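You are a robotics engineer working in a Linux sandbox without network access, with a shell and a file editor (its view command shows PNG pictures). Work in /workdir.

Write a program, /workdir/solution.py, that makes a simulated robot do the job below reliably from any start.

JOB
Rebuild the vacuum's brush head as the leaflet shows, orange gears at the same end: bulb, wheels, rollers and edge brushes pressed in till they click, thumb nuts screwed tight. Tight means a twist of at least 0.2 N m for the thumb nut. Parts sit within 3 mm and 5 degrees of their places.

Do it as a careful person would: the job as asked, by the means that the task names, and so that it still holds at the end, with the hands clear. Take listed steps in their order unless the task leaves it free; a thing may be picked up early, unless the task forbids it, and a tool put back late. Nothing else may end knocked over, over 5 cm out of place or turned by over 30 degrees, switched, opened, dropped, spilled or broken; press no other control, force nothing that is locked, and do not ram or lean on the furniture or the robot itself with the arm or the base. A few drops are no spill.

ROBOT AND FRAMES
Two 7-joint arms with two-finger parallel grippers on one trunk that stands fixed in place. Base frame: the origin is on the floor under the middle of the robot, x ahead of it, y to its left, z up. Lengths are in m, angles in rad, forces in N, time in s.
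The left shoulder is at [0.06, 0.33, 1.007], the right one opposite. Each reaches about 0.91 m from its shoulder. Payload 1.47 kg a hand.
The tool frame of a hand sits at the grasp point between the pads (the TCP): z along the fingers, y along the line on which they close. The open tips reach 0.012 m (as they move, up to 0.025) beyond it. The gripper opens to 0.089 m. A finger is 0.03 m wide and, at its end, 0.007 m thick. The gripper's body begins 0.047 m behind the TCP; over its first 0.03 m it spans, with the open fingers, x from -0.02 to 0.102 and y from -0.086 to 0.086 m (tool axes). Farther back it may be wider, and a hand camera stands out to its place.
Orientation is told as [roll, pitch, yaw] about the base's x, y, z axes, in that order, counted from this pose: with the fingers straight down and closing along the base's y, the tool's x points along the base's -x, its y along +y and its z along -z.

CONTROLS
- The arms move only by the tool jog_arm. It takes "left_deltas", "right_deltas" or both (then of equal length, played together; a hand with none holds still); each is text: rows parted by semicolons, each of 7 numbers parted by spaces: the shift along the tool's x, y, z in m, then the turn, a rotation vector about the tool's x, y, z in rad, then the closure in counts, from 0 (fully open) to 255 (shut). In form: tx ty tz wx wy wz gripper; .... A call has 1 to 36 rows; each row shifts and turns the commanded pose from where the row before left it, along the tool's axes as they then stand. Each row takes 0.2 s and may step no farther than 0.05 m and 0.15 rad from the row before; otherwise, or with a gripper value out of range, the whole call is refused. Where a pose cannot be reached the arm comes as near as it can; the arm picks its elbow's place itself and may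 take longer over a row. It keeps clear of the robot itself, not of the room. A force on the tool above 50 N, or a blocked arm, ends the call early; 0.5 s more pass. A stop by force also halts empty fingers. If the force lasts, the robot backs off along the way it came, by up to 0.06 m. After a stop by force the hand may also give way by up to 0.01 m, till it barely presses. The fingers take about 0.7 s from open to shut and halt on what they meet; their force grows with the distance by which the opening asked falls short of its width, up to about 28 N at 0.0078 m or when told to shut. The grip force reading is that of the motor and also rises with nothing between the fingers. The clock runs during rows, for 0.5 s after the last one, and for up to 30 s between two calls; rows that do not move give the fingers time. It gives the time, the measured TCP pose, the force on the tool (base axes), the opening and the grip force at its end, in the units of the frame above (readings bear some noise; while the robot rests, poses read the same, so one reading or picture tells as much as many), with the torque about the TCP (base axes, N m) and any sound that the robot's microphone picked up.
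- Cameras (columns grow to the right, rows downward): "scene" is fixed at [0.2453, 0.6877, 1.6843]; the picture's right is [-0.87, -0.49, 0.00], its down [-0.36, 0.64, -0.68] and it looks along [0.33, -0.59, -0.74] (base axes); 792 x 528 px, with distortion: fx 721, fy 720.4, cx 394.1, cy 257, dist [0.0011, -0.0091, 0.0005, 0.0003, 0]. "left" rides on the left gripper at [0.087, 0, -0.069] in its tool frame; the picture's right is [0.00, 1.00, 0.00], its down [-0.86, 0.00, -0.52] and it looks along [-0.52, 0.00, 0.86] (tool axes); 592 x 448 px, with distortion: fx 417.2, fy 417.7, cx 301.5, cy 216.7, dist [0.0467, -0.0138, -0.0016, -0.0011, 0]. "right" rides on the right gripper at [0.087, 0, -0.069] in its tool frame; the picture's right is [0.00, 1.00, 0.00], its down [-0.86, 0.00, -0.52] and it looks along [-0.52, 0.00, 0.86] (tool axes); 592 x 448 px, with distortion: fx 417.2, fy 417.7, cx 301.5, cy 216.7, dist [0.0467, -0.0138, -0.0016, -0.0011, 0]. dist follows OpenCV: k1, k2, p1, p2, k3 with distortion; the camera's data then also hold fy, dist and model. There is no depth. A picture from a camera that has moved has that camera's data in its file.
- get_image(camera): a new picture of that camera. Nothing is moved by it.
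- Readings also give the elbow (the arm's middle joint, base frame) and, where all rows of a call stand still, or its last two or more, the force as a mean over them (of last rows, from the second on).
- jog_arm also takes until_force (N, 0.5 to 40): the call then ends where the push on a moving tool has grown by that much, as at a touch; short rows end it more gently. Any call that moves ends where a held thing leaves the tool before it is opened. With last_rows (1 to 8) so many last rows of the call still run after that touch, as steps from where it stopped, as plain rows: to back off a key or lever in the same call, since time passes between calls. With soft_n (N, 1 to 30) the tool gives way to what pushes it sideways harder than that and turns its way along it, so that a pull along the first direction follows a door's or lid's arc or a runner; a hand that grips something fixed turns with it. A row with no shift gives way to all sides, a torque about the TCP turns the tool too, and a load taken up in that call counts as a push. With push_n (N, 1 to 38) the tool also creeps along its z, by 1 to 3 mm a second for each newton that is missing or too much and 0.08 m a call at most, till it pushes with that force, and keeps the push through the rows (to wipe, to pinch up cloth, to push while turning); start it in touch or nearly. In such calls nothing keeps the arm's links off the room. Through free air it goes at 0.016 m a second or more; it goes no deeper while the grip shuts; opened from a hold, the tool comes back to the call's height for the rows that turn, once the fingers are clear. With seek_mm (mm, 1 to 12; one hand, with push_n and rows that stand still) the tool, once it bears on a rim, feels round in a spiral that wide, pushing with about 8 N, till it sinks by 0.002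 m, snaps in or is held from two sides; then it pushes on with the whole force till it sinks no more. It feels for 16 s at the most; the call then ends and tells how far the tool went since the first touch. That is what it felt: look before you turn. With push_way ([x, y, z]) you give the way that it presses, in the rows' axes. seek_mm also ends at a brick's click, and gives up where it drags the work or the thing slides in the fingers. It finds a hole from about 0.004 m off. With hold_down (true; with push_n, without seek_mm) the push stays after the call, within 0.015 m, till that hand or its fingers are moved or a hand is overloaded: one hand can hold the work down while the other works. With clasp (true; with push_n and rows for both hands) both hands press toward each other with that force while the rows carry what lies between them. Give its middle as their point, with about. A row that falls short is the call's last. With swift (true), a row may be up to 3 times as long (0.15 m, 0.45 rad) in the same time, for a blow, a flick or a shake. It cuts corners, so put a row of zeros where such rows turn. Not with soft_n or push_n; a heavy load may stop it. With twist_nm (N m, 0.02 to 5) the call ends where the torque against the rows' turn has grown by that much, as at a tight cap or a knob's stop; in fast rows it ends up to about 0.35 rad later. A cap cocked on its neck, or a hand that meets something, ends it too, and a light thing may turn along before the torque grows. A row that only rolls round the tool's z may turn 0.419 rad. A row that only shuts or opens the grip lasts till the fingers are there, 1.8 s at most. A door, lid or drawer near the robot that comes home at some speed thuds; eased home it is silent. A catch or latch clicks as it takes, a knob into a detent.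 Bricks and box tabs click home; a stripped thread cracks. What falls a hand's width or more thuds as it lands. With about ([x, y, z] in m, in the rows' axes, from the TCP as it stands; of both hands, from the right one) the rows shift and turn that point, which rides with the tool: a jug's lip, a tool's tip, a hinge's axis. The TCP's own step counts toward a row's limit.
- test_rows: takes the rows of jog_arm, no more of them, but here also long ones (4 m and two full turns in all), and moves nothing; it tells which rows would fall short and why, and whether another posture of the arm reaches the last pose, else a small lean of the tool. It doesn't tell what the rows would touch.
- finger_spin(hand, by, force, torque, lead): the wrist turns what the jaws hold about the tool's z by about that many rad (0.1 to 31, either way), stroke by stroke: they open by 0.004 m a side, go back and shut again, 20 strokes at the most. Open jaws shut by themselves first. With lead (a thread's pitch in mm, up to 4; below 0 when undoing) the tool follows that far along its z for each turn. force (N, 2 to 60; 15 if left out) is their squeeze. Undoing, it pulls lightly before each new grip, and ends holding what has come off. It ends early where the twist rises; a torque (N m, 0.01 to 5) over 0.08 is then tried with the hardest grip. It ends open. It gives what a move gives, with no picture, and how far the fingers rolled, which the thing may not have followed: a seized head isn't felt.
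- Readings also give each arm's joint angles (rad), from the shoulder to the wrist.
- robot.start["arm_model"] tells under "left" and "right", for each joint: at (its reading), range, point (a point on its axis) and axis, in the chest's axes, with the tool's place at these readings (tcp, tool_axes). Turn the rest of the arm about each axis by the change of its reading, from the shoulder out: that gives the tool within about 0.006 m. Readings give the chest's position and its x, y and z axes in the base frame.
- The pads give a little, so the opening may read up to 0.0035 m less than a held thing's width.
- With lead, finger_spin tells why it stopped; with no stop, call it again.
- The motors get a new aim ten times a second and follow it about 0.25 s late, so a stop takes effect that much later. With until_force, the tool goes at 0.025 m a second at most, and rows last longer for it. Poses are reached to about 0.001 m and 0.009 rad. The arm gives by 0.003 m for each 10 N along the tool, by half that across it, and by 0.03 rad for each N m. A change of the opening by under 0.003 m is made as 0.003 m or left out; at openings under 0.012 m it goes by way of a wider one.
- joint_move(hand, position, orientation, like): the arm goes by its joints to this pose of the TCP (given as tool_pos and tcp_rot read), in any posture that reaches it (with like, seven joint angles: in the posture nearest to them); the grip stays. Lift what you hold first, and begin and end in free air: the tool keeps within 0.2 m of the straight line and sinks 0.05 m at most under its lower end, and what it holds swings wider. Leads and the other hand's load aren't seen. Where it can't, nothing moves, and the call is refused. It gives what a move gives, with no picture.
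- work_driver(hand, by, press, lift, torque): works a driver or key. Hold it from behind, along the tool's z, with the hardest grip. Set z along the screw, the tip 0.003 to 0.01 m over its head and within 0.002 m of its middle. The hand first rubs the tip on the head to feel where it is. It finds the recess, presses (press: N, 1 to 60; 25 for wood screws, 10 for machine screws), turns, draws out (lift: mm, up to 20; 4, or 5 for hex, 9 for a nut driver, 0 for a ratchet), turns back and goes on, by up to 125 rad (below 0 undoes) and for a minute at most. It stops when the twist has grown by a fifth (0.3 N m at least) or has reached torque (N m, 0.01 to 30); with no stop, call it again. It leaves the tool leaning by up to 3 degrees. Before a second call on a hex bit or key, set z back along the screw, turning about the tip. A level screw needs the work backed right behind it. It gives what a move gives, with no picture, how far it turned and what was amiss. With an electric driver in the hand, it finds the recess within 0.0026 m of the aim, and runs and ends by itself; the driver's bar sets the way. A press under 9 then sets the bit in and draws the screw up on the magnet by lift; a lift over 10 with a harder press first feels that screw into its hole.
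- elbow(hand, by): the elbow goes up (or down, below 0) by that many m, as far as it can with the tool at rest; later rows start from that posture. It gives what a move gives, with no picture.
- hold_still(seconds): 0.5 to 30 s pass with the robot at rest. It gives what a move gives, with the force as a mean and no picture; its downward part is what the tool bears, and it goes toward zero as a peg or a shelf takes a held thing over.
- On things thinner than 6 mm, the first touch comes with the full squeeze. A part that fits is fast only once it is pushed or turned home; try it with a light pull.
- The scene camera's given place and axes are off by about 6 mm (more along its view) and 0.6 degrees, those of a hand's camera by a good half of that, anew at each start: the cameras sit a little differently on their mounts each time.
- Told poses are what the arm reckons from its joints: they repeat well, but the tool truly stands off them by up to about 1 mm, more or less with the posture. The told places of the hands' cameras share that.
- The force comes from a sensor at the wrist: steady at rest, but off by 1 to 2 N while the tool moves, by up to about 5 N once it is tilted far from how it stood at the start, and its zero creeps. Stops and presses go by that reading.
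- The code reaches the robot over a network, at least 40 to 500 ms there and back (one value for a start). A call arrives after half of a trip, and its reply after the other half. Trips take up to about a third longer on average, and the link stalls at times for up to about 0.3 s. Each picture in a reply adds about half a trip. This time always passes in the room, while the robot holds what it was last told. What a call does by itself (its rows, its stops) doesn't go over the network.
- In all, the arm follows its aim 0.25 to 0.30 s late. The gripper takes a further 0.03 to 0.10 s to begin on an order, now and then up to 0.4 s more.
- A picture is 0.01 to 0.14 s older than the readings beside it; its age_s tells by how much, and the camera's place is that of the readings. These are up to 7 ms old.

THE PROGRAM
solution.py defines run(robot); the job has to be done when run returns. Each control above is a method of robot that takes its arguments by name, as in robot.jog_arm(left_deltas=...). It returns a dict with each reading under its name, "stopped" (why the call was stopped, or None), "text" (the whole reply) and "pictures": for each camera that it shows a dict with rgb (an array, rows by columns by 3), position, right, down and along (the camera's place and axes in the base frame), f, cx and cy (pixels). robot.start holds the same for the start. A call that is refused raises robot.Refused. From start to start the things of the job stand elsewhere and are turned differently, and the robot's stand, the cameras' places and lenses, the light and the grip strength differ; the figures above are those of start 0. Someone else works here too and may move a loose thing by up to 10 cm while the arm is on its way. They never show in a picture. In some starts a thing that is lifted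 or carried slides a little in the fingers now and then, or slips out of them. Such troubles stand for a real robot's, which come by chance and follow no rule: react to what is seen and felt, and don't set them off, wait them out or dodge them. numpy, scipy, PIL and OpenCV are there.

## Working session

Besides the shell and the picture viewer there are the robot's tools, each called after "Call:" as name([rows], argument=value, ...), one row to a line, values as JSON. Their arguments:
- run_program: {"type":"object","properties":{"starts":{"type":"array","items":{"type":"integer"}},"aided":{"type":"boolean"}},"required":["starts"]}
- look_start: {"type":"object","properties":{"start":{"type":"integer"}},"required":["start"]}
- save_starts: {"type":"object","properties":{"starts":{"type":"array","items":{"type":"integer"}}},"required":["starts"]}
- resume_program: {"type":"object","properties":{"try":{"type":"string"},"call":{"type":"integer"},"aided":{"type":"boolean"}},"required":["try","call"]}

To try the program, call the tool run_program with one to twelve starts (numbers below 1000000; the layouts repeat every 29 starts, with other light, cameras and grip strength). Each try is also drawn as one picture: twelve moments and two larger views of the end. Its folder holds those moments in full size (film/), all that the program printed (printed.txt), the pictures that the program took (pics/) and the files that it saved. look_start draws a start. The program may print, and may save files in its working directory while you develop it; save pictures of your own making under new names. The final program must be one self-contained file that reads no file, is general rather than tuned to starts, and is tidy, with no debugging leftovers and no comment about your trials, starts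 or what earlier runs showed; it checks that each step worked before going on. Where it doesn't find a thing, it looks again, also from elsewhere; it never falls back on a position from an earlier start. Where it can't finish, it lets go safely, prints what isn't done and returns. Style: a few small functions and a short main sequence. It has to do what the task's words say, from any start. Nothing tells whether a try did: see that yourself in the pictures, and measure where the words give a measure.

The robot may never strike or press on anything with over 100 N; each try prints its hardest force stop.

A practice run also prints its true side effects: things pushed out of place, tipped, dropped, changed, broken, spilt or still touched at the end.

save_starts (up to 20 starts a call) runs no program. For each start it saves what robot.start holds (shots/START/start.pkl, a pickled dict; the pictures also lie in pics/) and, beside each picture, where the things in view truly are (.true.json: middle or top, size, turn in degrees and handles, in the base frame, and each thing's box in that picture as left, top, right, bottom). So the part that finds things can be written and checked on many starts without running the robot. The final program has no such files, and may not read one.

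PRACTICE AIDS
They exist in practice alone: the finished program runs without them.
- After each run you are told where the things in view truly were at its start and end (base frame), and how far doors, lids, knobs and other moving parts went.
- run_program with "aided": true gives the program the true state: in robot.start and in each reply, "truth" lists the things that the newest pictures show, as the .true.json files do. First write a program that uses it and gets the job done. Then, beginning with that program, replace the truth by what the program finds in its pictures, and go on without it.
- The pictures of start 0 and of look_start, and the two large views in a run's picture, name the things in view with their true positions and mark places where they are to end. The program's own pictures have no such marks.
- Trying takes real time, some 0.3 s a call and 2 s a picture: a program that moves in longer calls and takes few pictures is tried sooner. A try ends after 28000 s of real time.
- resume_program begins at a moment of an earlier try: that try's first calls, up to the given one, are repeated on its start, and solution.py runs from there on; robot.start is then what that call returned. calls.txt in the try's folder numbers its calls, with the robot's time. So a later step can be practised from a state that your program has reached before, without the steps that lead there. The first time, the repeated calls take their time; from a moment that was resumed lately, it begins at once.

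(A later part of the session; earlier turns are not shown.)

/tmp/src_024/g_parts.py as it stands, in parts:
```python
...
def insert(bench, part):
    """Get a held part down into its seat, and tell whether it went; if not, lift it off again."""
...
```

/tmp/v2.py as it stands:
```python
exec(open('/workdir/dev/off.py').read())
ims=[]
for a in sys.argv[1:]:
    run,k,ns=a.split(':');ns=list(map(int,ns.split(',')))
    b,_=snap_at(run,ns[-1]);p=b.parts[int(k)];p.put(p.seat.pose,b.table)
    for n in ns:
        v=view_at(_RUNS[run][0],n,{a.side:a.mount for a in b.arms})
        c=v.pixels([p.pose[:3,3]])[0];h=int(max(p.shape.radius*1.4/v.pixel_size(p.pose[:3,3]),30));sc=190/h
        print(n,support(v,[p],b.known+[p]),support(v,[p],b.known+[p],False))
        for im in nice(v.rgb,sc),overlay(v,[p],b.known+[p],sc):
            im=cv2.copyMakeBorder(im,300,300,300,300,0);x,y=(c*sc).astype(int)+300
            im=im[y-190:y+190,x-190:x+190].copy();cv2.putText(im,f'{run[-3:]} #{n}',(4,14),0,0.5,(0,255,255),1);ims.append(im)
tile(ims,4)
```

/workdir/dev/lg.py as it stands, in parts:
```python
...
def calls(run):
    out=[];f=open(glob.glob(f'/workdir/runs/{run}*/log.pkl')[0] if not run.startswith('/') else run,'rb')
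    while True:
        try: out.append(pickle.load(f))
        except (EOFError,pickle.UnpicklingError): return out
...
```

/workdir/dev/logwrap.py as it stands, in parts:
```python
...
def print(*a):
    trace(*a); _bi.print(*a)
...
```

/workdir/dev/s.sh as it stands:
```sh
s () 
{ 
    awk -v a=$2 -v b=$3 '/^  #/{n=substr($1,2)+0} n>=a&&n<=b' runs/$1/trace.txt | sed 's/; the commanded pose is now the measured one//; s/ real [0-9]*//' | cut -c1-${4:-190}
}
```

```bash
cd /workdir; source dev/s.sh; grep -n "state\|Mishap" runs/024_start315/trace.txt | head -30; awk '/state .* idler/{f=1} f' runs/024_start315/trace.txt | sed 's/; the commanded pose is now the measured one//; s/ real [0-9]*//' | cut -c1-200 | head -130
```

```text
93:--- state 33 circuit board
172:--- state 90 bulb
215:--- state 117 idler gear
238:Mishap: the idler gear slipped out of the fingers.
379:Mishap: no hand can grip the idler gear where it lies.
511:Mishap: the idler gear is not where it was.
641:Mishap: the idler gear is not where it was.
771:Mishap: the idler gear is not where it was.
902:Mishap: the idler gear is not where it was.
1048:Mishap: the idler gear is not where it was.
--- state 117 idler gear
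    slide drive tray [628.6, 362.3, -0.2, -0.1, -0.2, -90.8]
    slide sole tray [677.6, -386.2, 0.1, 0.0, 0.0, -90.4]
    slide shell [579.9, 60.0, 0.2, -0.1, 0.1, -90.5]
    next_move === idler gear left (1, 30, -3, (0, 0, 0)) grasp [0.0, 0.0, 21.3, 0.0, 0.0, 180.0] open [0.046 0.046] 
  #118 t288 jog_a L  [564.1, 386.8, 118.5] [0.3, 0.0, 89.2] F [0.0, -0.1, 0.7] T [0.02, -0.01, 0.0] w60.0 f0 q3 0.55  
  #119 pic left 
    match drive tray span 0.012 -> 0.54 [628.8, 362.1, 0.4, 0.0, 0.0, -90.8]
    confirm idler gear True 0.45 seat 427.6
    locate idler gear local [-22.4, -64.6, 23.0, -0.0, -0.0, 1.2] true [-0.5, -0.4, -0.4] yaw -91.0 tilt 11
  #120 t292 jog_a L  [563.7, 385.0, 79.3] [0.3, 0.0, 90.2] F [0.1, -0.2, 0.4] T [0.03, 0.01, 0.02] w46.0 f0 q3 0.52  
  #121 t294 jog_a L {'until_force': 5} [564.8, 385.0, 44.0] [0.3, 0.0, 90.2] F [0.1, -0.2, 0.7] T [0.02, 0.01, 0.01] w46.0 f0 q3 0.48  
  #122 t295 jog_a L  [564.7, 385.1, 44.1] [0.3, 0.0, 90.2] F [-0.3, -0.1, 0.7] T [0.03, 0.03, 0.01] w29.9 f28 q3 0.48  
  #123 t296 jog_a L  [564.6, 385.8, 69.8] [0.3, 0.0, 90.3] F [0.1, 0.0, 0.2] T [0.0, 0.02, 0.01] w29.9 f27 q3 0.50  
  #124 t303 jog_a L  [579.2, -41.3, 122.5] [-0.1, -0.1, -90.7] F [-0.5, 0.0, 0.0] T [0.0, -0.07, 0.01] w29.9 f28   
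  #125 pic left 
    held idler gear true [-0.2, 0.6, -0.8] yaw 88.0 tilt 11
    match shell span 0.012 -> 0.71 [576.6, 62.9, 0.5, -0.1, 0.1, -91.0]
  #126 t305 jog_a L {'until_force': 6} [577.4, -40.1, 104.2] [-0.1, -0.1, -90.2] F [-0.1, -0.2, 0.1] T [0.03, -0.01, 0.0] w0.0 f22  row 1 (left hand): the held thing left the tool; the commanded pose 
  #127 pic left 
    held idler gear true [-34.4, 132.4, -63.5] yaw -171.0 tilt 24
  #128 t307 jog_a L {'until_force': 6} [573.6, -38.4, 69.5] [-0.2, -0.1, -91.2] F [-0.4, -0.1, 0.5] T [0.02, -0.06, 0.01] w0.0 f22   
  #129 t310 jog_a L {'until_force': 4} [574.0, -38.8, 57.0] [-0.2, -0.1, -91.2] F [0.0, 0.1, 0.8] T [0.02, 0.01, 0.01] w0.0 f22  row 10 (left hand): FORCE; the commanded pose now lies on the row's li 
Mishap: the idler gear slipped out of the fingers.
  #130 t311 jog_a L  [574.0, -38.7, 57.8] [-0.1, -0.1, -91.2] F [0.2, -0.1, 2.6] T [0.01, -0.02, 0.01] w8.0 f0   
  #131 t313 jog_a L  [573.4, -38.5, 87.2] [-0.2, -0.1, -91.2] F [0.2, -0.3, 0.3] T [0.06, 0.02, 0.0] w8.0 f0   
  #132 t314 jog_a L  [572.7, -38.6, 144.6] [-0.1, -0.1, -91.3] F [-0.2, 0.4, 0.5] T [-0.06, -0.04, 0.0] w8.0 f0   
  #133 t318 jog_a L  [418.9, 417.7, 231.4] [-0.2, -0.1, -179.7] F [0.1, -0.1, 0.4] T [0.02, 0.01, 0.0] w8.0 f0   
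  #134 t321 jog_a R  [611.2, -17.6, 238.8] [-0.1, -0.4, -150.5] F [-0.7, 0.8, 0.1] T [-0.08, -0.1, 0.0] w88.8 f0   
  #135 pic right 
  #136 t324 jog_a R  [604.6, -69.1, 240.3] [-0.1, 0.2, 134.7] F [-0.5, 0.6, -0.2] T [-0.09, -0.08, 0.01] w88.8 f0   
  #137 pic right 
  #138 t329 jog_a R  [564.0, 1.1, 239.7] [0.1, -0.2, -76.1] F [-0.5, 0.1, -0.1] T [-0.01, -0.08, 0.0] w88.8 f0 q3 0.60  
  #139 pic right 
    rummage idler gear 3 views span 0.120 -> 0.15 [612.8, 3.0, 800.6, -1.9, -15.6, -9.8]
  #140 t340 jog_a R  [420.4, -420.1, 229.7] [-0.2, -0.1, 179.9] F [-0.2, 0.4, -0.3] T [-0.05, -0.02, 0.0] w88.8 f0   
  #141 t343 jog_a L  [606.7, 15.8, 238.9] [-0.2, -0.1, 150.2] F [-0.4, 0.0, -0.1] T [0.0, -0.05, 0.01] w88.8 f0   
  #142 pic left 
  #143 t347 jog_a L  [560.0, -3.3, 240.9] [-0.4, 0.1, 75.6] F [-0.1, -0.1, 0.4] T [0.02, -0.01, 0.01] w88.8 f0 q3 0.46  
  #144 pic left 
  #145 t352 jog_a L  [600.9, 66.1, 239.6] [0.2, -0.1, -135.5] F [0.0, -0.2, 0.6] T [0.03, 0.0, 0.01] w88.8 f0   
  #146 pic left 
    rummage idler gear 3 views span 0.120 -> 0.56 [501.5, 139.5, 766.6, -47.0, 55.4, 26.6]
  #147 t360 jog_a L  [491.6, 144.0, 106.6] [0.1, 0.2, 156.7] F [0.2, -0.4, 0.4] T [0.05, 0.02, 0.01] w88.8 f0   
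  #148 pic left 
  #149 t363 jog_a L  [502.6, 150.3, 106.0] [0.3, 0.0, 82.0] F [-0.3, -0.8, 0.6] T [0.12, -0.04, 0.02] w88.8 f0   
  #150 pic left 
  #151 t368 jog_a L  [493.5, 130.7, 105.6] [-0.1, 0.0, -129.0] F [-0.1, -0.2, 0.3] T [0.03, -0.01, 0.01] w88.8 f0   
  #152 pic left 
    rummage idler gear 3 views span 0.012 -> 0.21 [501.4, 139.6, 768.9, -12.0, -44.1, -3.5]
  #153 t375 jog_a L  [419.5, 420.5, 229.9] [0.0, 0.2, 179.9] F [-0.1, -0.1, 0.5] T [0.01, -0.02, 0.01] w88.8 f0   
  #154 t376 joint L  [420.2, 419.2, 229.8] [-0.1, 0.1, -179.9] F [-0.1, -0.1, 0.4] T [0.01, -0.01, 0.0] w88.8 f0   
  #155 t378 jog_a R  [612.3, -152.5, 239.8] [0.0, -0.3, -162.2] F [-0.2, 0.4, 0.0] T [-0.07, -0.03, 0.0] w88.8 f0 q3 0.51  
  #156 pic right 
  #157 t382 jog_a R  [594.4, -199.6, 238.6] [-0.1, 0.0, 123.6] F [-1.0, 0.1, -0.6] T [-0.01, -0.13, -0.02] w88.8 f0   
  #158 pic right 
  #159 t386 jog_a R  [569.7, -122.7, 240.2] [0.2, 0.0, -87.5] F [-0.4, 0.2, -0.1] T [-0.02, -0.05, 0.01] w88.8 f0 q3 0.67  
  #160 pic right 
    rummage idler gear 3 views span 0.120 -> 0.23 [451.8, -150.5, 819.0, -135.6, -38.8, -56.8]
  #161 t395 jog_a R  [420.1, -420.3, 230.7] [0.0, 0.0, 180.0] F [-1.1, 0.6, -0.7] T [-0.07, -0.15, -0.01] w88.8 f0   
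  #162 t396 joint R  [420.0, -419.9, 229.9] [0.0, 0.0, 179.9] F [-0.5, 0.1, -0.7] T [0.0, -0.05, 0.01] w88.8 f0   
  #163 t400 jog_a L  [762.2, 44.6, 245.6] [0.1, 17.2, 157.8] F [-0.3, 0.5, 1.7] T [-0.03, 0.02, -0.01] w88.8 f0   
  #164 pic left 
  #165 t404 jog_a L  [720.2, 16.5, 232.4] [-16.8, 4.5, 82.6] F [0.0, 0.2, 0.8] T [-0.01, 0.02, -0.01] w88.8 f0 q3 0.42  
  #166 pic left 
  #167 t408 jog_a L  [748.9, 93.7, 234.2] [16.6, 4.5, -126.9] F [-0.2, 0.4, 0.8] T [-0.04, 0.0, -0.01] w88.8 f0   
  #168 pic left 
    rummage idler gear 3 views span 0.120 -> 0.13 [889.0, 54.7, 792.2, -8.5, 3.8, -151.0]
  #169 t418 jog_a L  [418.8, 419.9, 231.9] [-0.1, -0.2, -179.7] F [0.4, 0.0, 0.2] T [0.0, 0.06, 0.0] w88.8 f0   
  #170 t421 jog_a R  [761.9, -170.2, 244.8] [0.0, 17.2, -167.1] F [0.0, 1.1, -0.9] T [-0.14, -0.03, -0.05] w88.8 f0   
  #171 pic right 
  #172 t424 jog_a R  [760.6, -211.6, 238.4] [-11.2, 2.8, 117.9] F [0.0, 0.7, -0.9] T [-0.08, -0.02, -0.02] w88.8 f0   
  #173 pic right 
  #174 t430 jog_a R  [742.1, -133.1, 237.9] [11.2, 2.9, -92.2] F [-0.4, 0.7, -0.7] T [-0.08, -0.06, -0.03] w88.8 f0   
  #175 pic right 
    rummage idler gear 3 views span 0.120 -> 0.08 [801.9, -263.6, 783.3, 99.8, -92.1, 35.8]
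  #176 t440 jog_a R  [420.5, -419.6, 230.5] [0.0, -0.1, -180.0] F [-0.6, 0.1, -0.8] T [0.0, -0.07, -0.01] w88.8 f0   
  #177 t443 jog_a L  [612.4, 230.7, 240.0] [-0.2, 0.1, 169.6] F [-0.3, 0.1, 0.5] T [-0.01, -0.05, 0.0] w88.8 f0   
  #178 pic left 
  #179 t447 jog_a L  [574.7, 195.4, 239.3] [-0.1, 0.1, 95.0] F [-0.2, -0.2, 0.5] T [0.04, -0.03, 0.01] w88.8 f0   
  #180 pic left 
  #181 t451 jog_a L  [589.4, 275.4, 239.2] [0.1, -0.1, -115.9] F [-0.2, 0.0, 0.5] T [0.01, -0.03, 0.0] w88.8 f0   
  #182 pic left 
    rummage idler gear 3 views span 0.120 -> 0.44 [500.9, 139.2, 766.6, -1.4, -120.2, 0.7]
  #183 t460 jog_a L  [489.5, 143.4, 105.9] [0.1, 0.0, 156.6] F [0.1, 0.1, 0.5] T [-0.01, 0.02, 0.0] w88.8 f0   
  #184 pic left 
  #185 t464 jog_a L  [502.7, 150.4, 106.3] [0.0, 0.1, 82.0] F [0.2, -0.4, 0.9] T [0.05, 0.02, 0.0] w88.8 f0   
  #186 pic left 
  #187 t469 jog_a L  [494.1, 131.1, 106.6] [-0.1, -0.1, -128.7] F [0.4, -0.1, 0.6] T [0.01, 0.04, -0.01] w88.8 f0   
  #188 pic left 
    rummage idler gear 3 views span 0.012 -> 0.27 [501.6, 139.3, 767.2, -82.6, -18.1, -154.6]
  #189 t476 jog_a L  [420.1, 418.9, 229.9] [-0.4, 0.0, -179.9] F [-0.1, 0.1, 0.6] T [-0.01, -0.02, 0.0] w88.8 f0   
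  #190 t478 joint L  [419.8, 419.8, 230.0] [-0.4, 0.0, -179.9] F [-0.1, 0.0, 0.5] T [0.0, -0.02, -0.01] w88.8 f0   
  #191 t481 jog_a R  [612.3, -370.0, 240.7] [-0.1, 0.1, 176.0] F [-0.7, 0.2, -0.6] T [-0.02, -0.1, -0.01] w88.8 f0   
  #192 pic right 
  #193 t484 jog_a R  [579.1, -407.9, 239.5] [0.1, 0.0, 101.4] F [-0.7, 0.1, -1.0] T [-0.01, -0.09, -0.01] w88.8 f0   
  #194 pic right 
  #195 t489 jog_a R  [585.1, -327.5, 239.5] [-0.1, -0.1, -109.8] F [-0.6, 0.0, -0.7] T [0.0, -0.08, -0.01] w88.8 f0   
  #196 pic right 
    rummage idler gear 3 views span 0.120 -> 0.14 [460.7, -405.4, 772.6, 81.5, 24.7, -132.5]
  #197 t497 jog_a R  [420.3, -419.2, 229.3] [0.0, 0.0, -179.9] F [-0.5, 0.2, -0.6] T [-0.01, -0.05, 0.0] w88.8 f0   
  #198 t500 jog_a L  [781.0, 237.9, 244.5] [0.0, 11.4, 172.7] F [-0.4, 0.3, 0.8] T [-0.01, -0.05, -0.02] w88.8 f0   
  #199 pic left 
  #200 t503 jog_a L  [746.5, 202.1, 238.2] [-11.1, 2.8, 97.9] F [-0.2, 0.6, 0.5] T [-0.06, -0.03, -0.02] w88.8 f0   
  #201 pic left 
  #202 t508 jog_a L  [755.9, 282.1, 238.8] [11.2, 2.8, -112.4] F [0.0, 0.1, 0.6] T [-0.02, 0.01, 0.0] w88.8 f0   
  #203 pic left 
    rummage idler gear 3 views span 0.120 -> 0.05 [674.2, 225.1, 776.2, 14.7, 0.5, 86.4]
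  #204 t520 jog_a L  [420.7, 419.8, 231.2] [-0.1, 0.0, 180.0] F [0.2, 0.1, 0.5] T [-0.01, 0.02, 0.0] w88.8 f0   
  #205 t522 jog_a R  [781.7, -367.3, 245.3] [0.0, 11.2, 176.9] F [-0.5, 0.6, -0.3] T [-0.09, -0.08, -0.02] w88.8 f0   
  #206 pic right 
  #207 t526 jog_a R  [748.9, -405.2, 237.4] [-11.3, 3.2, 102.5] F [-0.6, 0.8, -0.9] T [-0.1, -0.1, -0.02] w88.8 f0   
  #208 pic right 
  #209 t530 jog_a R  [753.4, -323.8, 236.5] [11.2, 3.1, -107.8] F [-0.8, 1.1, -1.5] T [-0.13, -0.14, -0.02] w88.8 f0 q3 0.52  
  #210 pic right 
    rummage idler gear 3 views span 0.120 -> 0.05 [758.3, -382.7, 803.4, -171.2, -2.1, 6.6]
  #211 t540 jog_a R  [419.7, -419.6, 229.5] [0.1, 0.0, 179.8] F [-0.2, -0.1, -1.0] T [0.04, -0.02, 0.0] w88.8 f0 q3 0.42  
  #212 t541 joint R  [420.4, -419.8, 229.8] [-0.2, 0.3, 179.9] F [-0.9, -0.1, -0.9] T [0.03, -0.12, 0.0] w88.8 f0   
  #213 t544 jog_a L  [612.4, 448.9, 240.9] [0.0, -0.2, -167.8] F [0.3, 0.2, 0.5] T [-0.02, 0.03, 0.0] w88.8 f0   
  #214 pic left 
  #215 t548 jog_a L  [591.1, 403.4, 239.3] [-0.2, -0.2, 117.9] F [0.0, 0.1, 0.6] T [-0.02, 0.0, 0.0] w88.8 f0   
  #216 pic left 
  #217 t552 jog_a L  [573.9, 481.9, 239.2] [-0.1, -0.2, -93.3] F [0.2, -0.1, 0.4] T [0.02, 0.01, -0.01] w88.8 f0   
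  #218 pic left 
    rummage idler gear 3 views span 0.120 -> 0.18 [473.6, 363.0, 823.8, 56.4, 26.9, -131.1]
  #219 t563 jog_a L  [781.4, 439.6, 243.6] [0.0, 11.4, -171.4] F [-0.1, 0.0, 0.3] T [-0.01, -0.03, 0.0] w88.8 f0   
  #220 pic left 
  #221 t567 jog_a L  [757.6, 395.3, 237.4] [-11.1, 3.3, 113.7] F [-0.1, 0.1, 0.2] T [-0.01, -0.03, 0.01] w88.8 f0   
  #222 pic left 
  #223 t572 jog_a L  [745.2, 475.9, 238.4] [11.1, 2.9, -96.2] F [0.0, 0.2, 0.5] T [-0.04, 0.0, 0.0] w88.8 f0   
```

```bash
cd /workdir; awk '/state .* idler/{f=1} f' runs/024_start315/trace.txt | grep -v "jog_a\|joint\| pic " | cut -c1-200 | sed -n 10,62p; python3 - <<'EOF'
import sys;sys.path.insert(0,'/workdir/dev')
from lg import *
C=calls('/workdir/runs/024_start315/log.pkl')
last=None
for i,c in enumerate(C):
    if i>120 and c[0]=='get_image':
        T=[t for t in c[2].get('truth') or [] if 'idler' in t['name']]
        if T:
            s=(np.round(np.array(T[0]['centre'])*1e3).tolist(),T[0]['yaw'],T[0]['tilt'])
            if s!=last: print(i,s)
            last=s
EOF
```

```text
    match shell span 0.012 -> 0.71 [576.6, 62.9, 0.5, -0.1, 0.1, -91.0]
    held idler gear true [-34.4, 132.4, -63.5] yaw -171.0 tilt 24
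Mishap: the idler gear slipped out of the fingers.
    rummage idler gear 3 views span 0.120 -> 0.15 [612.8, 3.0, 800.6, -1.9, -15.6, -9.8]
    rummage idler gear 3 views span 0.120 -> 0.56 [501.5, 139.5, 766.6, -47.0, 55.4, 26.6]
    rummage idler gear 3 views span 0.012 -> 0.21 [501.4, 139.6, 768.9, -12.0, -44.1, -3.5]
    rummage idler gear 3 views span 0.120 -> 0.23 [451.8, -150.5, 819.0, -135.6, -38.8, -56.8]
    rummage idler gear 3 views span 0.120 -> 0.13 [889.0, 54.7, 792.2, -8.5, 3.8, -151.0]
    rummage idler gear 3 views span 0.120 -> 0.08 [801.9, -263.6, 783.3, 99.8, -92.1, 35.8]
    rummage idler gear 3 views span 0.120 -> 0.44 [500.9, 139.2, 766.6, -1.4, -120.2, 0.7]
    rummage idler gear 3 views span 0.012 -> 0.27 [501.6, 139.3, 767.2, -82.6, -18.1, -154.6]
    rummage idler gear 3 views span 0.120 -> 0.14 [460.7, -405.4, 772.6, 81.5, 24.7, -132.5]
    rummage idler gear 3 views span 0.120 -> 0.05 [674.2, 225.1, 776.2, 14.7, 0.5, 86.4]
    rummage idler gear 3 views span 0.120 -> 0.05 [758.3, -382.7, 803.4, -171.2, -2.1, 6.6]
    rummage idler gear 3 views span 0.120 -> 0.18 [473.6, 363.0, 823.8, 56.4, 26.9, -131.1]
    rummage idler gear 3 views span 0.120 -> 0.03 [670.1, 545.7, 765.4, 2.3, -9.7, -91.3]
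    rummage idler gear 3 views span 0.120 -> 0.21 [557.8, -689.8, 789.4, -159.6, -30.5, -72.9]
    rummage idler gear 3 views span 0.120 -> 0.14 [793.4, -691.2, 803.5, 26.5, -33.3, 79.5]
    rummage idler gear 3 views span 0.012 -> 0.18 [462.0, -139.9, 828.2, -15.7, -0.8, -88.5]
    hunt idler gear on shell [-74.8, -76.1, 16.8, -48.3, -39.6, -86.9] true [-0.6, -0.3, -1.2] yaw 179.0 tilt 106
    slide drive tray [628.8, 362.1, 0.4, 0.0, 0.0, -90.8]
    slide sole tray [677.6, -386.2, 0.1, 0.0, 0.0, -90.4]
    slide shell [576.3, 63.1, 0.3, -0.0, 0.1, -91.0]
    next_move === NO PLAN
Mishap: no hand can grip the idler gear where it lies.
    rummage idler gear 3 views span 0.120 -> 0.52 [513.0, 139.3, 766.3, 43.4, -57.0, 27.2]
    rummage idler gear 3 views span 0.012 -> 0.29 [513.0, 138.6, 766.4, -66.0, -51.5, -69.7]
    rummage idler gear 3 views span 0.120 -> 0.49 [513.3, 141.7, 766.4, 15.6, -61.1, 3.4]
    rummage idler gear 3 views span 0.012 -> 0.25 [513.0, 137.9, 766.4, 84.8, -70.2, 55.3]
    rummage idler gear 3 views span 0.120 -> 0.63 [513.1, 139.5, 766.7, 145.9, -9.6, 82.7]
    rummage idler gear 3 views span 0.012 -> 0.26 [512.0, 138.2, 766.5, 109.1, -48.9, 84.6]
    rummage idler gear 3 views span 0.120 -> 0.06 [694.4, 225.0, 775.8, 7.3, -5.4, 87.7]
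    rummage idler gear 3 views span 0.120 -> 0.11 [873.0, 43.8, 811.7, 80.5, -14.0, 127.0]
    rummage idler gear 3 views span 0.120 -> 0.20 [474.2, 363.3, 825.4, 21.7, -46.9, 36.4]
    rummage idler gear 3 views span 0.120 -> 0.23 [451.6, -271.7, 764.5, 38.1, 36.3, -106.5]
    rummage idler gear 3 views span 0.120 -> 0.05 [754.9, 329.3, 804.9, 179.2, -0.9, -16.4]
    rummage idler gear 3 views span 0.120 -> 0.09 [802.3, -268.3, 788.9, 104.8, -116.3, 13.0]
    rummage idler gear 3 views span 0.120 -> 0.17 [459.7, -407.9, 783.6, 66.8, 5.6, -158.3]
    rummage idler gear 3 views span 0.120 -> 0.05 [758.0, -383.6, 802.3, 8.5, 5.6, -2.2]
    rummage idler gear 3 views span 0.120 -> 0.22 [557.9, -691.0, 787.5, 1.7, -53.2, 22.8]
    rummage idler gear 3 views span 0.120 -> 0.13 [747.5, -670.1, 789.2, 10.1, -8.2, 89.2]
    hunt idler gear on shell [-74.4, -64.7, 16.0, 25.0, -70.9, 32.4] true [0.0, 1.4, -0.4] yaw 1.0 tilt 74
    slide drive tray [628.8, 362.1, 0.4, 0.0, 0.0, -90.8]
    slide sole tray [677.6, -386.2, 0.1, 0.0, 0.0, -90.4]
    slide shell [576.3, 63.1, 0.3, -0.0, 0.1, -91.0]
    next_move === idler gear left (1, 30, -3, (0, 0, 0)) grasp [20.0, -6.3, 3.6, -76.0, 62.7, -108.6] open [0.046 0.046] SPARE [726.3, 171.6, 12.0, 0.3, -73.9, -0.4]
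    match shell span 0.012 -> 0.70 [576.5, 62.2, 0.3, 0.0, -0.0, -90.8]
    confirm idler gear False 0.16 seat 187.8
    match shell span 0.250 -> 0.72 [576.6, 63.0, 0.5, 0.0, -0.0, -90.9]
Mishap: the idler gear is not where it was.
    rummage idler gear 3 views span 0.120 -> 0.55 [512.6, 139.5, 766.7, 6.6, -60.1, 4.9]
    rummage idler gear 3 views span 0.012 -> 0.30 [512.7, 138.4, 766.7, -66.7, -52.8, -69.4]
    rummage idler gear 3 views span 0.120 -> 0.52 [512.5, 140.0, 766.9, -147.5, -9.1, -83.6]
125 ([579.0, -41.0, 851.0], 88.0, 11)
127 ([543.0, 92.0, 770.0], -171.0, 24)
135 ([501.0, 139.0, 766.0], 179.0, 106)
253 ([513.0, 140.0, 766.0], 1.0, 74)
786 ([730.0, 171.0, 765.0], 92.0, 56)
```

```bash
cd /workdir; python3 dev/lg.py 3 0.85 024_start315:127,142,144,146,148,150,152,184,188 && echo OK
```

```text
OK
```

View /workdir/view/a.png

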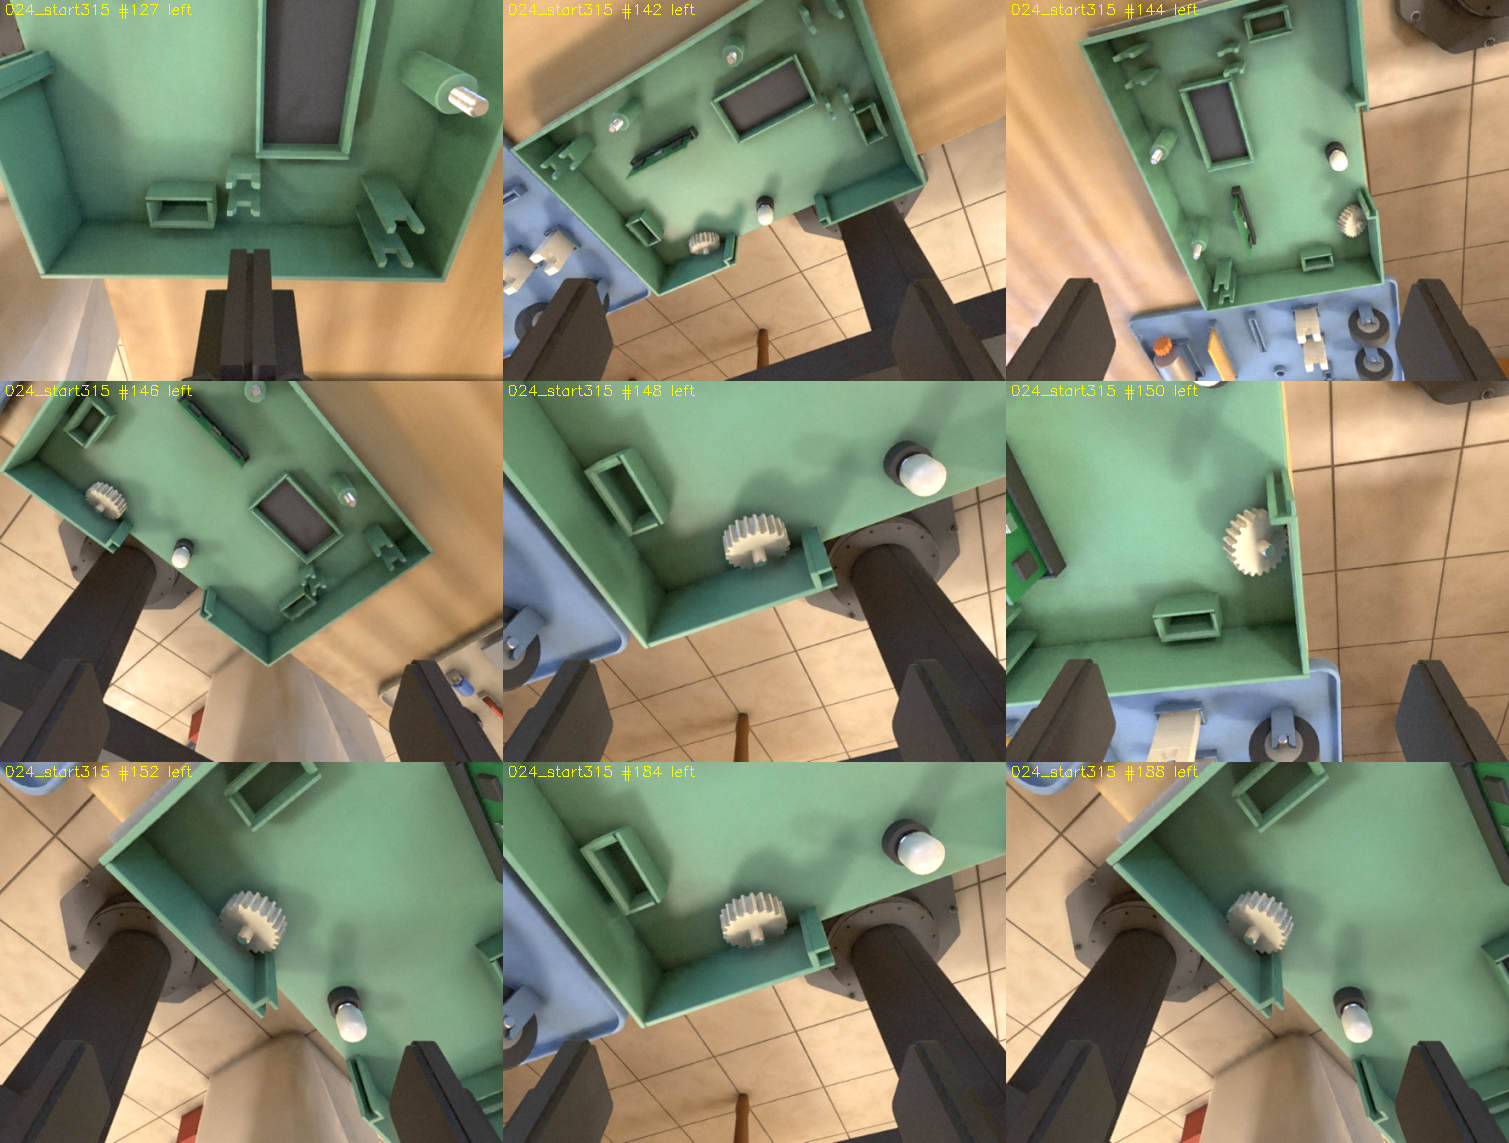

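```bash
cd /workdir; awk '/state .* motor/{f=1} f' runs/024_start312/trace.txt | sed 's/; the commanded pose is now the measured one//; s/ real [0-9]*//' | cut -c1-200 | head -48;  awk '/state .* motor/{f=1} f' runs/024_start312/trace.txt | grep -v "jog_a\|joint\| pic " | cut -c1-200 | sed -n 14,70p; cat /tmp/mh2.py; for r in 297 304 312; do python3 /tmp/mh2.py 024_start$r; done
```

```text
--- state 177 motor
    slide drive tray [630.3, 365.1, -0.1, 0.0, 0.0, -89.6]
    slide sole tray [675.9, -383.6, 0.1, 0.0, 0.0, -89.5]
    slide shell [574.7, 64.8, 0.2, 0.1, 0.1, -90.2]
    next_move === motor left (1, 36.2, -6.5, (0, 0, 0)) grasp [0.0, 0.0, 17.4, 0.0, 0.0, 0.0] open [0.052 0.044] 
  #178 t431 jog_a L  [759.9, 326.2, 115.6] [0.1, -0.1, -90.0] F [0.3, -0.2, 0.3] T [0.02, 0.03, 0.0] w60.5 f0   
  #179 pic left 
    match drive tray span 0.012 -> 0.48 [630.4, 364.1, -0.2, 0.2, -0.0, -89.5]
    confirm motor True 0.60 seat 349.5
    locate motor local [38.6, 128.4, 22.1, 0.0, 0.1, -0.3] true [-0.1, -9.7, -0.1] yaw -90.0 tilt 11
  #180 t433 jog_a L  [760.1, 327.2, 78.4] [0.4, 0.6, -89.5] F [0.6, 0.0, 1.7] T [0.01, 0.08, 0.0] w52.4 f0   
  #181 t436 jog_a L {'until_force': 5} [757.5, 327.0, 35.3] [-0.2, 0.2, -89.5] F [0.0, 0.0, 0.2] T [0.01, 0.0, -0.01] w52.4 f0   
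  #182 t437 jog_a L  [757.6, 327.0, 37.2] [-0.1, 0.2, -89.6] F [0.1, -0.3, 2.9] T [0.11, 0.04, -0.03] w35.3 f27   
  #183 t439 jog_a L  [757.4, 326.8, 60.8] [-0.2, 0.2, -89.5] F [-0.1, -0.3, -1.7] T [0.04, 0.0, -0.01] w35.3 f28   
  #184 t443 jog_a L  [599.5, 15.5, 115.5] [0.0, 0.3, -90.5] F [0.1, -0.2, -2.0] T [0.05, 0.04, 0.0] w35.3 f28   
  #185 pic left 
    held motor true [-0.5, -9.2, -0.4] yaw -90.0 tilt 9
    match shell span 0.012 -> 0.77 [574.2, 64.6, 0.4, -0.0, -0.0, -90.3]
  #186 t448 jog_a L {'until_force': 6} [601.2, 14.9, 59.6] [-0.1, -0.4, -90.5] F [-0.1, 0.1, -1.9] T [0.0, -0.01, -0.01] w35.3 f28   
  #187 pic left 
    held motor true [-0.2, -9.4, -0.5] yaw -90.0 tilt 9
  #188 t449 jog_a L {'until_force': 6} [601.4, 14.7, 55.5] [0.0, -0.4, -90.0] F [0.0, -0.1, -1.7] T [0.01, 0.01, -0.01] w35.3 f28   
  #189 t452 jog_a L {'until_force': 4} [601.6, 14.8, 42.6] [-0.1, -0.4, -90.0] F [0.0, -0.3, -1.7] T [0.02, -0.01, -0.01] w35.3 f28  row 9 (left hand): FORCE; the commanded pose now lies on the row's 
    lower motor HIGH 1.2
  #190 t453 jog_a L  [601.7, 14.8, 42.8] [-0.1, -0.4, -90.0] F [0.1, 0.0, 0.2] T [0.01, 0.01, -0.01] w44.5 f0   
  #191 t455 jog_a L  [601.3, 14.9, 69.5] [0.0, -0.4, -90.0] F [0.0, -0.2, 0.2] T [0.04, 0.0, -0.01] w44.5 f0   
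  #192 t459 jog_a L  [609.7, 8.1, 162.7] [-0.3, -0.3, 149.5] F [0.0, -0.1, 0.2] T [0.02, 0.02, -0.01] w88.5 f0   
  #193 pic left 
  #194 t463 jog_a L  [597.7, 3.7, 161.9] [-0.2, -0.3, 75.4] F [0.2, -0.1, -0.1] T [0.01, 0.03, -0.01] w88.5 f0 q3 0.53  
  #195 pic left 
  #196 t468 jog_a L  [608.2, 21.1, 161.9] [-0.2, 0.1, -135.8] F [0.1, -0.3, -0.1] T [0.06, 0.04, -0.02] w88.5 f0   
  #197 pic left 
    match shell span 0.012 -> 0.63 [574.3, 64.8, -0.2, -0.0, -0.1, -90.2]
    seatfit motor 3 views 0.51 out 4.1 [0.2, 0.2, -3.1]
    seatfit motor 3 views 0.51 out 4.2 [0.2, 0.3, -2.9]
Mishap: the motor does not sit in its seat.
  #198 t473 jog_a L  [582.7, 240.4, 140.4] [-0.1, 0.0, -179.5] F [0.0, -0.2, 0.0] T [0.03, 0.0, 0.0] w60.5 f0   
  #199 pic left 
    match drive tray span 0.012 -> 0.42 [633.4, 362.9, -0.2, -0.0, -0.0, -90.5]
  #200 t476 jog_a L  [583.9, 239.1, 65.2] [-0.1, -0.2, 179.5] F [0.3, -0.3, 0.3] T [0.04, 0.05, -0.01] w18.5 f0   
  #201 t478 jog_a L {'until_force': 5} [583.3, 240.0, 30.1] [0.2, 0.1, 179.5] F [0.2, -0.3, -0.2] T [0.05, 0.05, -0.01] w18.5 f0   
  #202 t479 jog_a L  [583.7, 239.2, 30.9] [0.3, 0.1, 179.8] F [-0.6, -1.3, 0.1] T [-0.01, -0.15, 0.18] w3.1 f26   
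  #203 t481 jog_a L {'until_force': 20} [581.3, 276.9, 30.6] [0.1, 0.2, 179.8] F [1.1, -1.5, 0.0] T [0.02, -0.14, -0.12] w2.8 f26   
  #204 t482 jog_a L  [581.1, 277.1, 30.6] [0.1, 0.2, 179.8] F [-0.1, -0.3, 0.1] T [0.04, 0.0, -0.01] w17.9 f0   
  #205 t484 jog_a L  [580.8, 276.8, 60.8] [0.1, 0.2, 179.8] F [0.3, -0.2, 0.0] T [0.03, 0.05, -0.01] w17.9 f0   
  #206 t485 jog_a L  [580.8, 276.7, 140.5] [0.1, 0.2, 179.8] F [-0.2, -0.1, -0.1] T [0.02, 0.01, 0.0] w17.9 f0   
  #207 t486 jog_a L  [581.2, 276.5, 140.8] [0.1, 0.2, 179.8] F [0.1, -0.4, 0.1] T [0.06, 0.03, -0.01] w59.9 f0   
  #208 pic left 
    seatfit motor 3 views 0.51 out 4.1 [0.2, 0.2, -3.1]
    seatfit motor 3 views 0.51 out 4.2 [0.2, 0.3, -2.9]
Mishap: the motor does not sit in its seat.
    match drive tray span 0.012 -> 0.42 [633.4, 362.9, -0.2, -0.0, -0.0, -90.5]
    match drive tray span 0.012 -> 0.47 [631.1, 403.0, 0.5, -0.1, -0.0, -90.1]
    slide drive tray [631.1, 403.0, 0.5, -0.1, -0.0, -90.1]
    match sole tray span 0.012 -> 0.61 [676.5, -382.9, 0.1, -0.0, -0.0, -89.5]
    match sole tray span 0.012 -> 0.60 [677.7, -416.9, -0.0, 0.0, -0.0, -89.1]
    slide sole tray [677.7, -416.9, -0.0, 0.0, -0.0, -89.1]
    slide shell [574.3, 64.9, -0.2, -0.0, 0.0, -90.2]
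    rummage motor 3 views span 0.120 -> 0.19 [605.5, 11.3, 811.6, -40.2, -32.2, -75.2]
    rummage motor 3 views span 0.120 -> 0.26 [449.6, -54.8, 798.8, -4.0, 130.4, -1.9]
    rummage motor 3 views span 0.120 -> 0.18 [436.9, 105.9, 830.1, -101.9, 41.5, 110.6]
    rummage motor 3 views span 0.120 -> 0.33 [895.7, -34.1, 800.9, 20.9, -82.2, 20.6]
    rummage motor 3 views span 0.012 -> 0.21 [902.0, -26.2, 796.0, 24.8, -82.9, 24.4]
    rummage motor 3 views span 0.120 -> 0.33 [910.5, 16.4, 776.5, 67.8, -150.6, 3.8]
    rummage motor 3 views span 0.012 -> 0.21 [903.7, 17.3, 784.7, 70.6, -128.8, 14.7]
    rummage motor 3 views span 0.120 -> 0.22 [433.2, -216.2, 792.8, -20.3, -45.5, -37.2]
    rummage motor 3 views span 0.120 -> 0.25 [444.4, 265.5, 805.1, 3.5, -133.0, 115.0]
    rummage motor 3 views span 0.120 -> 0.07 [719.8, -320.5, 832.7, 102.4, 21.5, -131.0]
    rummage motor 3 views span 0.120 -> 0.09 [774.4, 303.6, 815.1, 46.6, 66.0, -55.2]
    rummage motor 3 views span 0.120 -> 0.22 [584.8, -596.0, 794.5, -104.3, 119.5, 18.7]
    rummage motor 3 views span 0.120 -> 0.17 [735.7, -590.0, 798.3, 9.1, 12.4, -91.0]
    rummage motor 3 views span 0.120 -> 0.15 [454.6, 435.1, 816.8, 47.8, 3.8, -128.9]
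    rummage motor 3 views span 0.120 -> 0.11 [831.1, 658.0, 788.7, 41.6, 12.5, -173.4]
    rummage motor 3 views span 0.012 -> 0.16 [605.2, 13.0, 809.9, 102.8, -92.7, 40.0]
    rummage motor 3 views span 0.012 -> 0.19 [464.7, -51.8, 808.8, 98.5, 43.3, -110.3]
    rummage motor 3 views span 0.012 -> 0.20 [446.7, -238.1, 804.9, 108.8, 69.1, -70.3]
    rummage motor 3 views span 0.012 -> 0.12 [451.9, 269.1, 797.2, 134.1, -38.7, 87.9]
    rummage motor 3 views span 0.012 -> 0.15 [579.8, -600.4, 809.3, -50.9, 76.3, 64.5]
Mishap: the motor is nowhere to be seen.
    rummage motor 3 views span 0.120 -> 0.22 [602.6, -607.9, 819.8, 87.0, 16.9, -123.6]
    rummage motor 3 views span 0.120 -> 0.23 [585.3, -595.7, 796.0, 13.9, 23.7, -94.6]
    rummage motor 3 views span 0.120 -> 0.18 [838.4, -534.0, 820.9, -117.5, 50.3, 87.5]
    rummage motor 3 views span 0.120 -> 0.20 [471.3, -225.6, 820.8, 2.6, 173.3, 11.6]
    rummage motor 3 views span 0.120 -> 0.06 [722.1, -327.0, 833.3, 91.4, 19.9, -120.6]
    rummage motor 3 views span 0.120 -> 0.24 [449.7, -54.1, 797.7, 69.5, 7.5, -158.8]
    rummage motor 3 views span 0.120 -> 0.34 [896.6, -35.3, 785.9, -98.4, -48.8, -97.9]
    rummage motor 3 views span 0.012 -> 0.22 [901.3, -25.9, 795.9, -73.9, -66.5, -66.4]
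    rummage motor 3 views span 0.120 -> 0.26 [624.1, 21.0, 787.7, -177.0, 0.4, 28.7]
    rummage motor 3 views span 0.120 -> 0.30 [910.2, 15.4, 777.5, 69.9, -152.0, 22.7]
    rummage motor 3 views span 0.012 -> 0.23 [898.8, 1.2, 783.8, 22.3, -26.9, 86.7]
    rummage motor 3 views span 0.120 -> 0.25 [446.3, 265.8, 807.5, -3.4, -115.2, -133.7]
    rummage motor 3 views span 0.120 -> 0.08 [774.3, 303.4, 811.2, 46.5, 66.0, -55.3]
    rummage motor 3 views span 0.120 -> 0.16 [476.2, 456.6, 810.8, 13.4, 87.2, -13.6]
    rummage motor 3 views span 0.120 -> 0.10 [831.8, 607.9, 828.4, 154.6, 41.2, -74.0]
    rummage motor 3 views span 0.012 -> 0.14 [596.2, -609.4, 830.6, -72.2, 61.2, 84.3]
    rummage motor 3 views span 0.012 -> 0.18 [561.7, -612.8, 776.0, 5.0, 17.6, -90.7]
    rummage motor 3 views span 0.012 -> 0.20 [465.3, -208.8, 813.1, 2.4, 93.9, 13.4]
    rummage motor 3 views span 0.012 -> 0.19 [467.1, -51.3, 806.7, 116.6, 10.9, -128.4]
    rummage motor 3 views span 0.012 -> 0.23 [602.0, 14.4, 775.3, 63.9, -62.3, -74.0]
    rummage motor 3 views span 0.012 -> 0.14 [446.4, 261.1, 789.1, -29.5, 14.7, 93.6]
DEV FAIL motor Trouble('the motor is nowhere to be seen')
Traceback (most recent call last):
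  File "solution.py", line 1746, in install
    try: return _install(b, part)
                ~~~~~~~~^^^^^^^^^
import sys,glob,pickle,numpy as np
sys.path.insert(0,'/workdir/dev')
from lg import calls
for run in sys.argv[1:]:
    out=[];t0=0
    for n,(nm,k,r) in enumerate(calls(f'/workdir/runs/{run}/log.pkl')):
        t0=r.get('t',t0)
        if nm!='get_image' or not r.get('truth'): continue
        T=r['truth'];sh=[t for t in T if 'shell' in t['name']]
        for t in T:
            if 'motor' in t['name'] and sh and abs(t['centre'][2]-.776)<.003 and np.linalg.norm(np.array(t['centre'])-sh[0]['centre'])<0.08:
                a=np.radians(sh[0]['yaw']);d=(np.array(t['centre'])-sh[0]['centre'])*1e3
                out.append('#%d %.0f/t%d'%(n,-np.sin(a)*d[0]+np.cos(a)*d[1]-26,t['tilt']))
    print(run,' '.join(out)[:900])
024_start297 #192 1/t11 #194 1/t11 #196 1/t11 #198 1/t11 #204 1/t11 #206 1/t11 #212 1/t11 #214 1/t11 #216 1/t11 #218 1/t11 #224 1/t11 #226 1/t11 #232 1/t11 #234 1/t11 #236 1/t11 #238 1/t11 #244 1/t11 #246 1/t11 #252 2/t11 #254 2/t11 #256 2/t11 #263 2/t11 #269 2/t11 #271 2/t11 #277 2/t11 #286 2/t11 #289 2/t11 #295 2/t11 #297 2/t11 #303 2/t11 #305 2/t11 #307 2/t11 #309 2/t11 #311 2/t11 #313 2/t11 #315 2/t11 #317 2/t11 #321 2/t11 #323 2/t11 #325 2/t11 #327 2/t11 #329 2/t11 #331 2/t11 #333 2/t11 #339 2/t11 #341 2/t11 #350 1/t12 #352 1/t12 #354 1/t12 #356 1/t12 #358 1/t12 #362 1/t12 #364 1/t12 #366 1/t12 #368 1/t12 #370 1/t12 #372 1/t12 #374 1/t12 #380 1/t12 #382 1/t12 #388 1/t12 #390 1/t12 #392 1/t12 #394 1/t12 #396 1/t12 #400 1/t12 #402 1/t12 #404 1/t12 #406 1/t12 #408 1/t12 #410 1/t12 #412 1/t12 #418 1/t12 #420 1/t12 #429 1/t11 #435 1/t11 #437 1/t11 #443 1/t11 #445 1/t11 #447 1/t11 #454 1/t11 #460 1/t1
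024_start304 #195 1/t11 #197 1/t11 #199 1/t11 #201 1/t11 #207 1/t11 #209 1/t11 #221 2/t11 #223 2/t11 #225 2/t11 #227 2/t11 #233 2/t11 #235 2/t11 #241 2/t11 #243 2/t11 #245 2/t11 #247 2/t11 #253 2/t11 #255 2/t11 #261 2/t11 #263 2/t11 #265 2/t11 #273 1/t11 #279 1/t11 #281 1/t11 #287 1/t11 #289 1/t11 #291 1/t11 #301 1/t11 #310 1/t11 #313 1/t11 #319 1/t11 #321 1/t11 #327 1/t11 #329 1/t11 #331 1/t11 #333 1/t11 #335 1/t11 #337 1/t11 #339 1/t11 #341 1/t11 #345 1/t11 #347 1/t11 #349 1/t11 #351 1/t11 #353 1/t11 #355 1/t11 #357 1/t11 #363 1/t11 #365 1/t11 #377 0/t11 #379 0/t11 #381 0/t11 #383 0/t11 #385 0/t11 #389 0/t11 #391 0/t11 #393 0/t11 #395 0/t11 #397 0/t11 #399 0/t11 #401 0/t11 #407 0/t11 #409 0/t11 #421 2/t11 #427 2/t11 #429 2/t11 #435 2/t11 #437 2/t11 #439 2/t11 #448 2/t11 #454 2/t11 #456 2/t11 #462 1/t11 #464 1/t11 #466 1/t11 #473 1/t11 #479 1/t11 #481 1/t11 #487 1/t11 #489 1/t11 #491 1/t11 #493 1/t1
024_start312 #193 2/t11 #195 2/t11 #197 2/t11 #199 2/t11 #208 2/t11 #211 2/t11 #220 2/t11 #223 2/t11 #225 2/t11 #227 2/t11 #230 2/t11 #232 2/t11 #234 2/t11 #237 2/t11 #239 2/t11 #241 2/t11 #245 2/t11 #247 2/t11 #249 2/t11 #251 2/t11 #253 2/t11 #255 2/t11 #259 2/t11 #261 2/t11 #263 2/t11 #265 2/t11 #267 2/t11 #269 2/t11 #272 2/t11 #274 2/t11 #276 2/t11 #279 2/t11 #281 2/t11 #283 2/t11 #286 2/t11 #288 2/t11 #290 2/t11 #294 2/t11 #296 2/t11 #298 2/t11 #302 2/t11 #304 2/t11 #306 2/t11 #308 2/t11 #310 2/t11 #312 2/t11 #315 2/t11 #317 2/t11 #319 2/t11 #321 2/t11 #323 2/t11 #325 2/t11 #327 2/t11 #329 2/t11 #331 2/t11 #334 2/t11 #336 2/t11 #338 2/t11 #340 2/t11 #342 2/t11 #344 2/t11 #347 2/t11 #349 2/t11 #351 2/t11 #354 2/t11 #356 2/t11 #358 2/t11 #360 2/t11 #362 2/t11 #364 2/t11 #366 2/t11 #368 2/t11 #370 2/t11 #372 2/t11 #374 2/t11 #376 2/t11 #378 2/t11 #380 2/t11 #382 2/t11 #384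 2/t11 #386 2/t11 #388 2/t1
```

```bash
cd /workdir; export OMP_NUM_THREADS=1; timeout 300 python3 /tmp/v2.py 024_start312:5:193,195,197 024_start312:5:223,225,227 && echo OK
```

```text
193 0.36957386643026174 0.44189788558530957
195 0.2940576527879819 0.3516928612063436
197 0.29561383181554546 0.33908521431364436
223 0.32625836965770794 0.4039301581271245
225 0.3274351424332312 0.3636350037095156
227 0.32493762373914864 0.3558745066809772
OK
```

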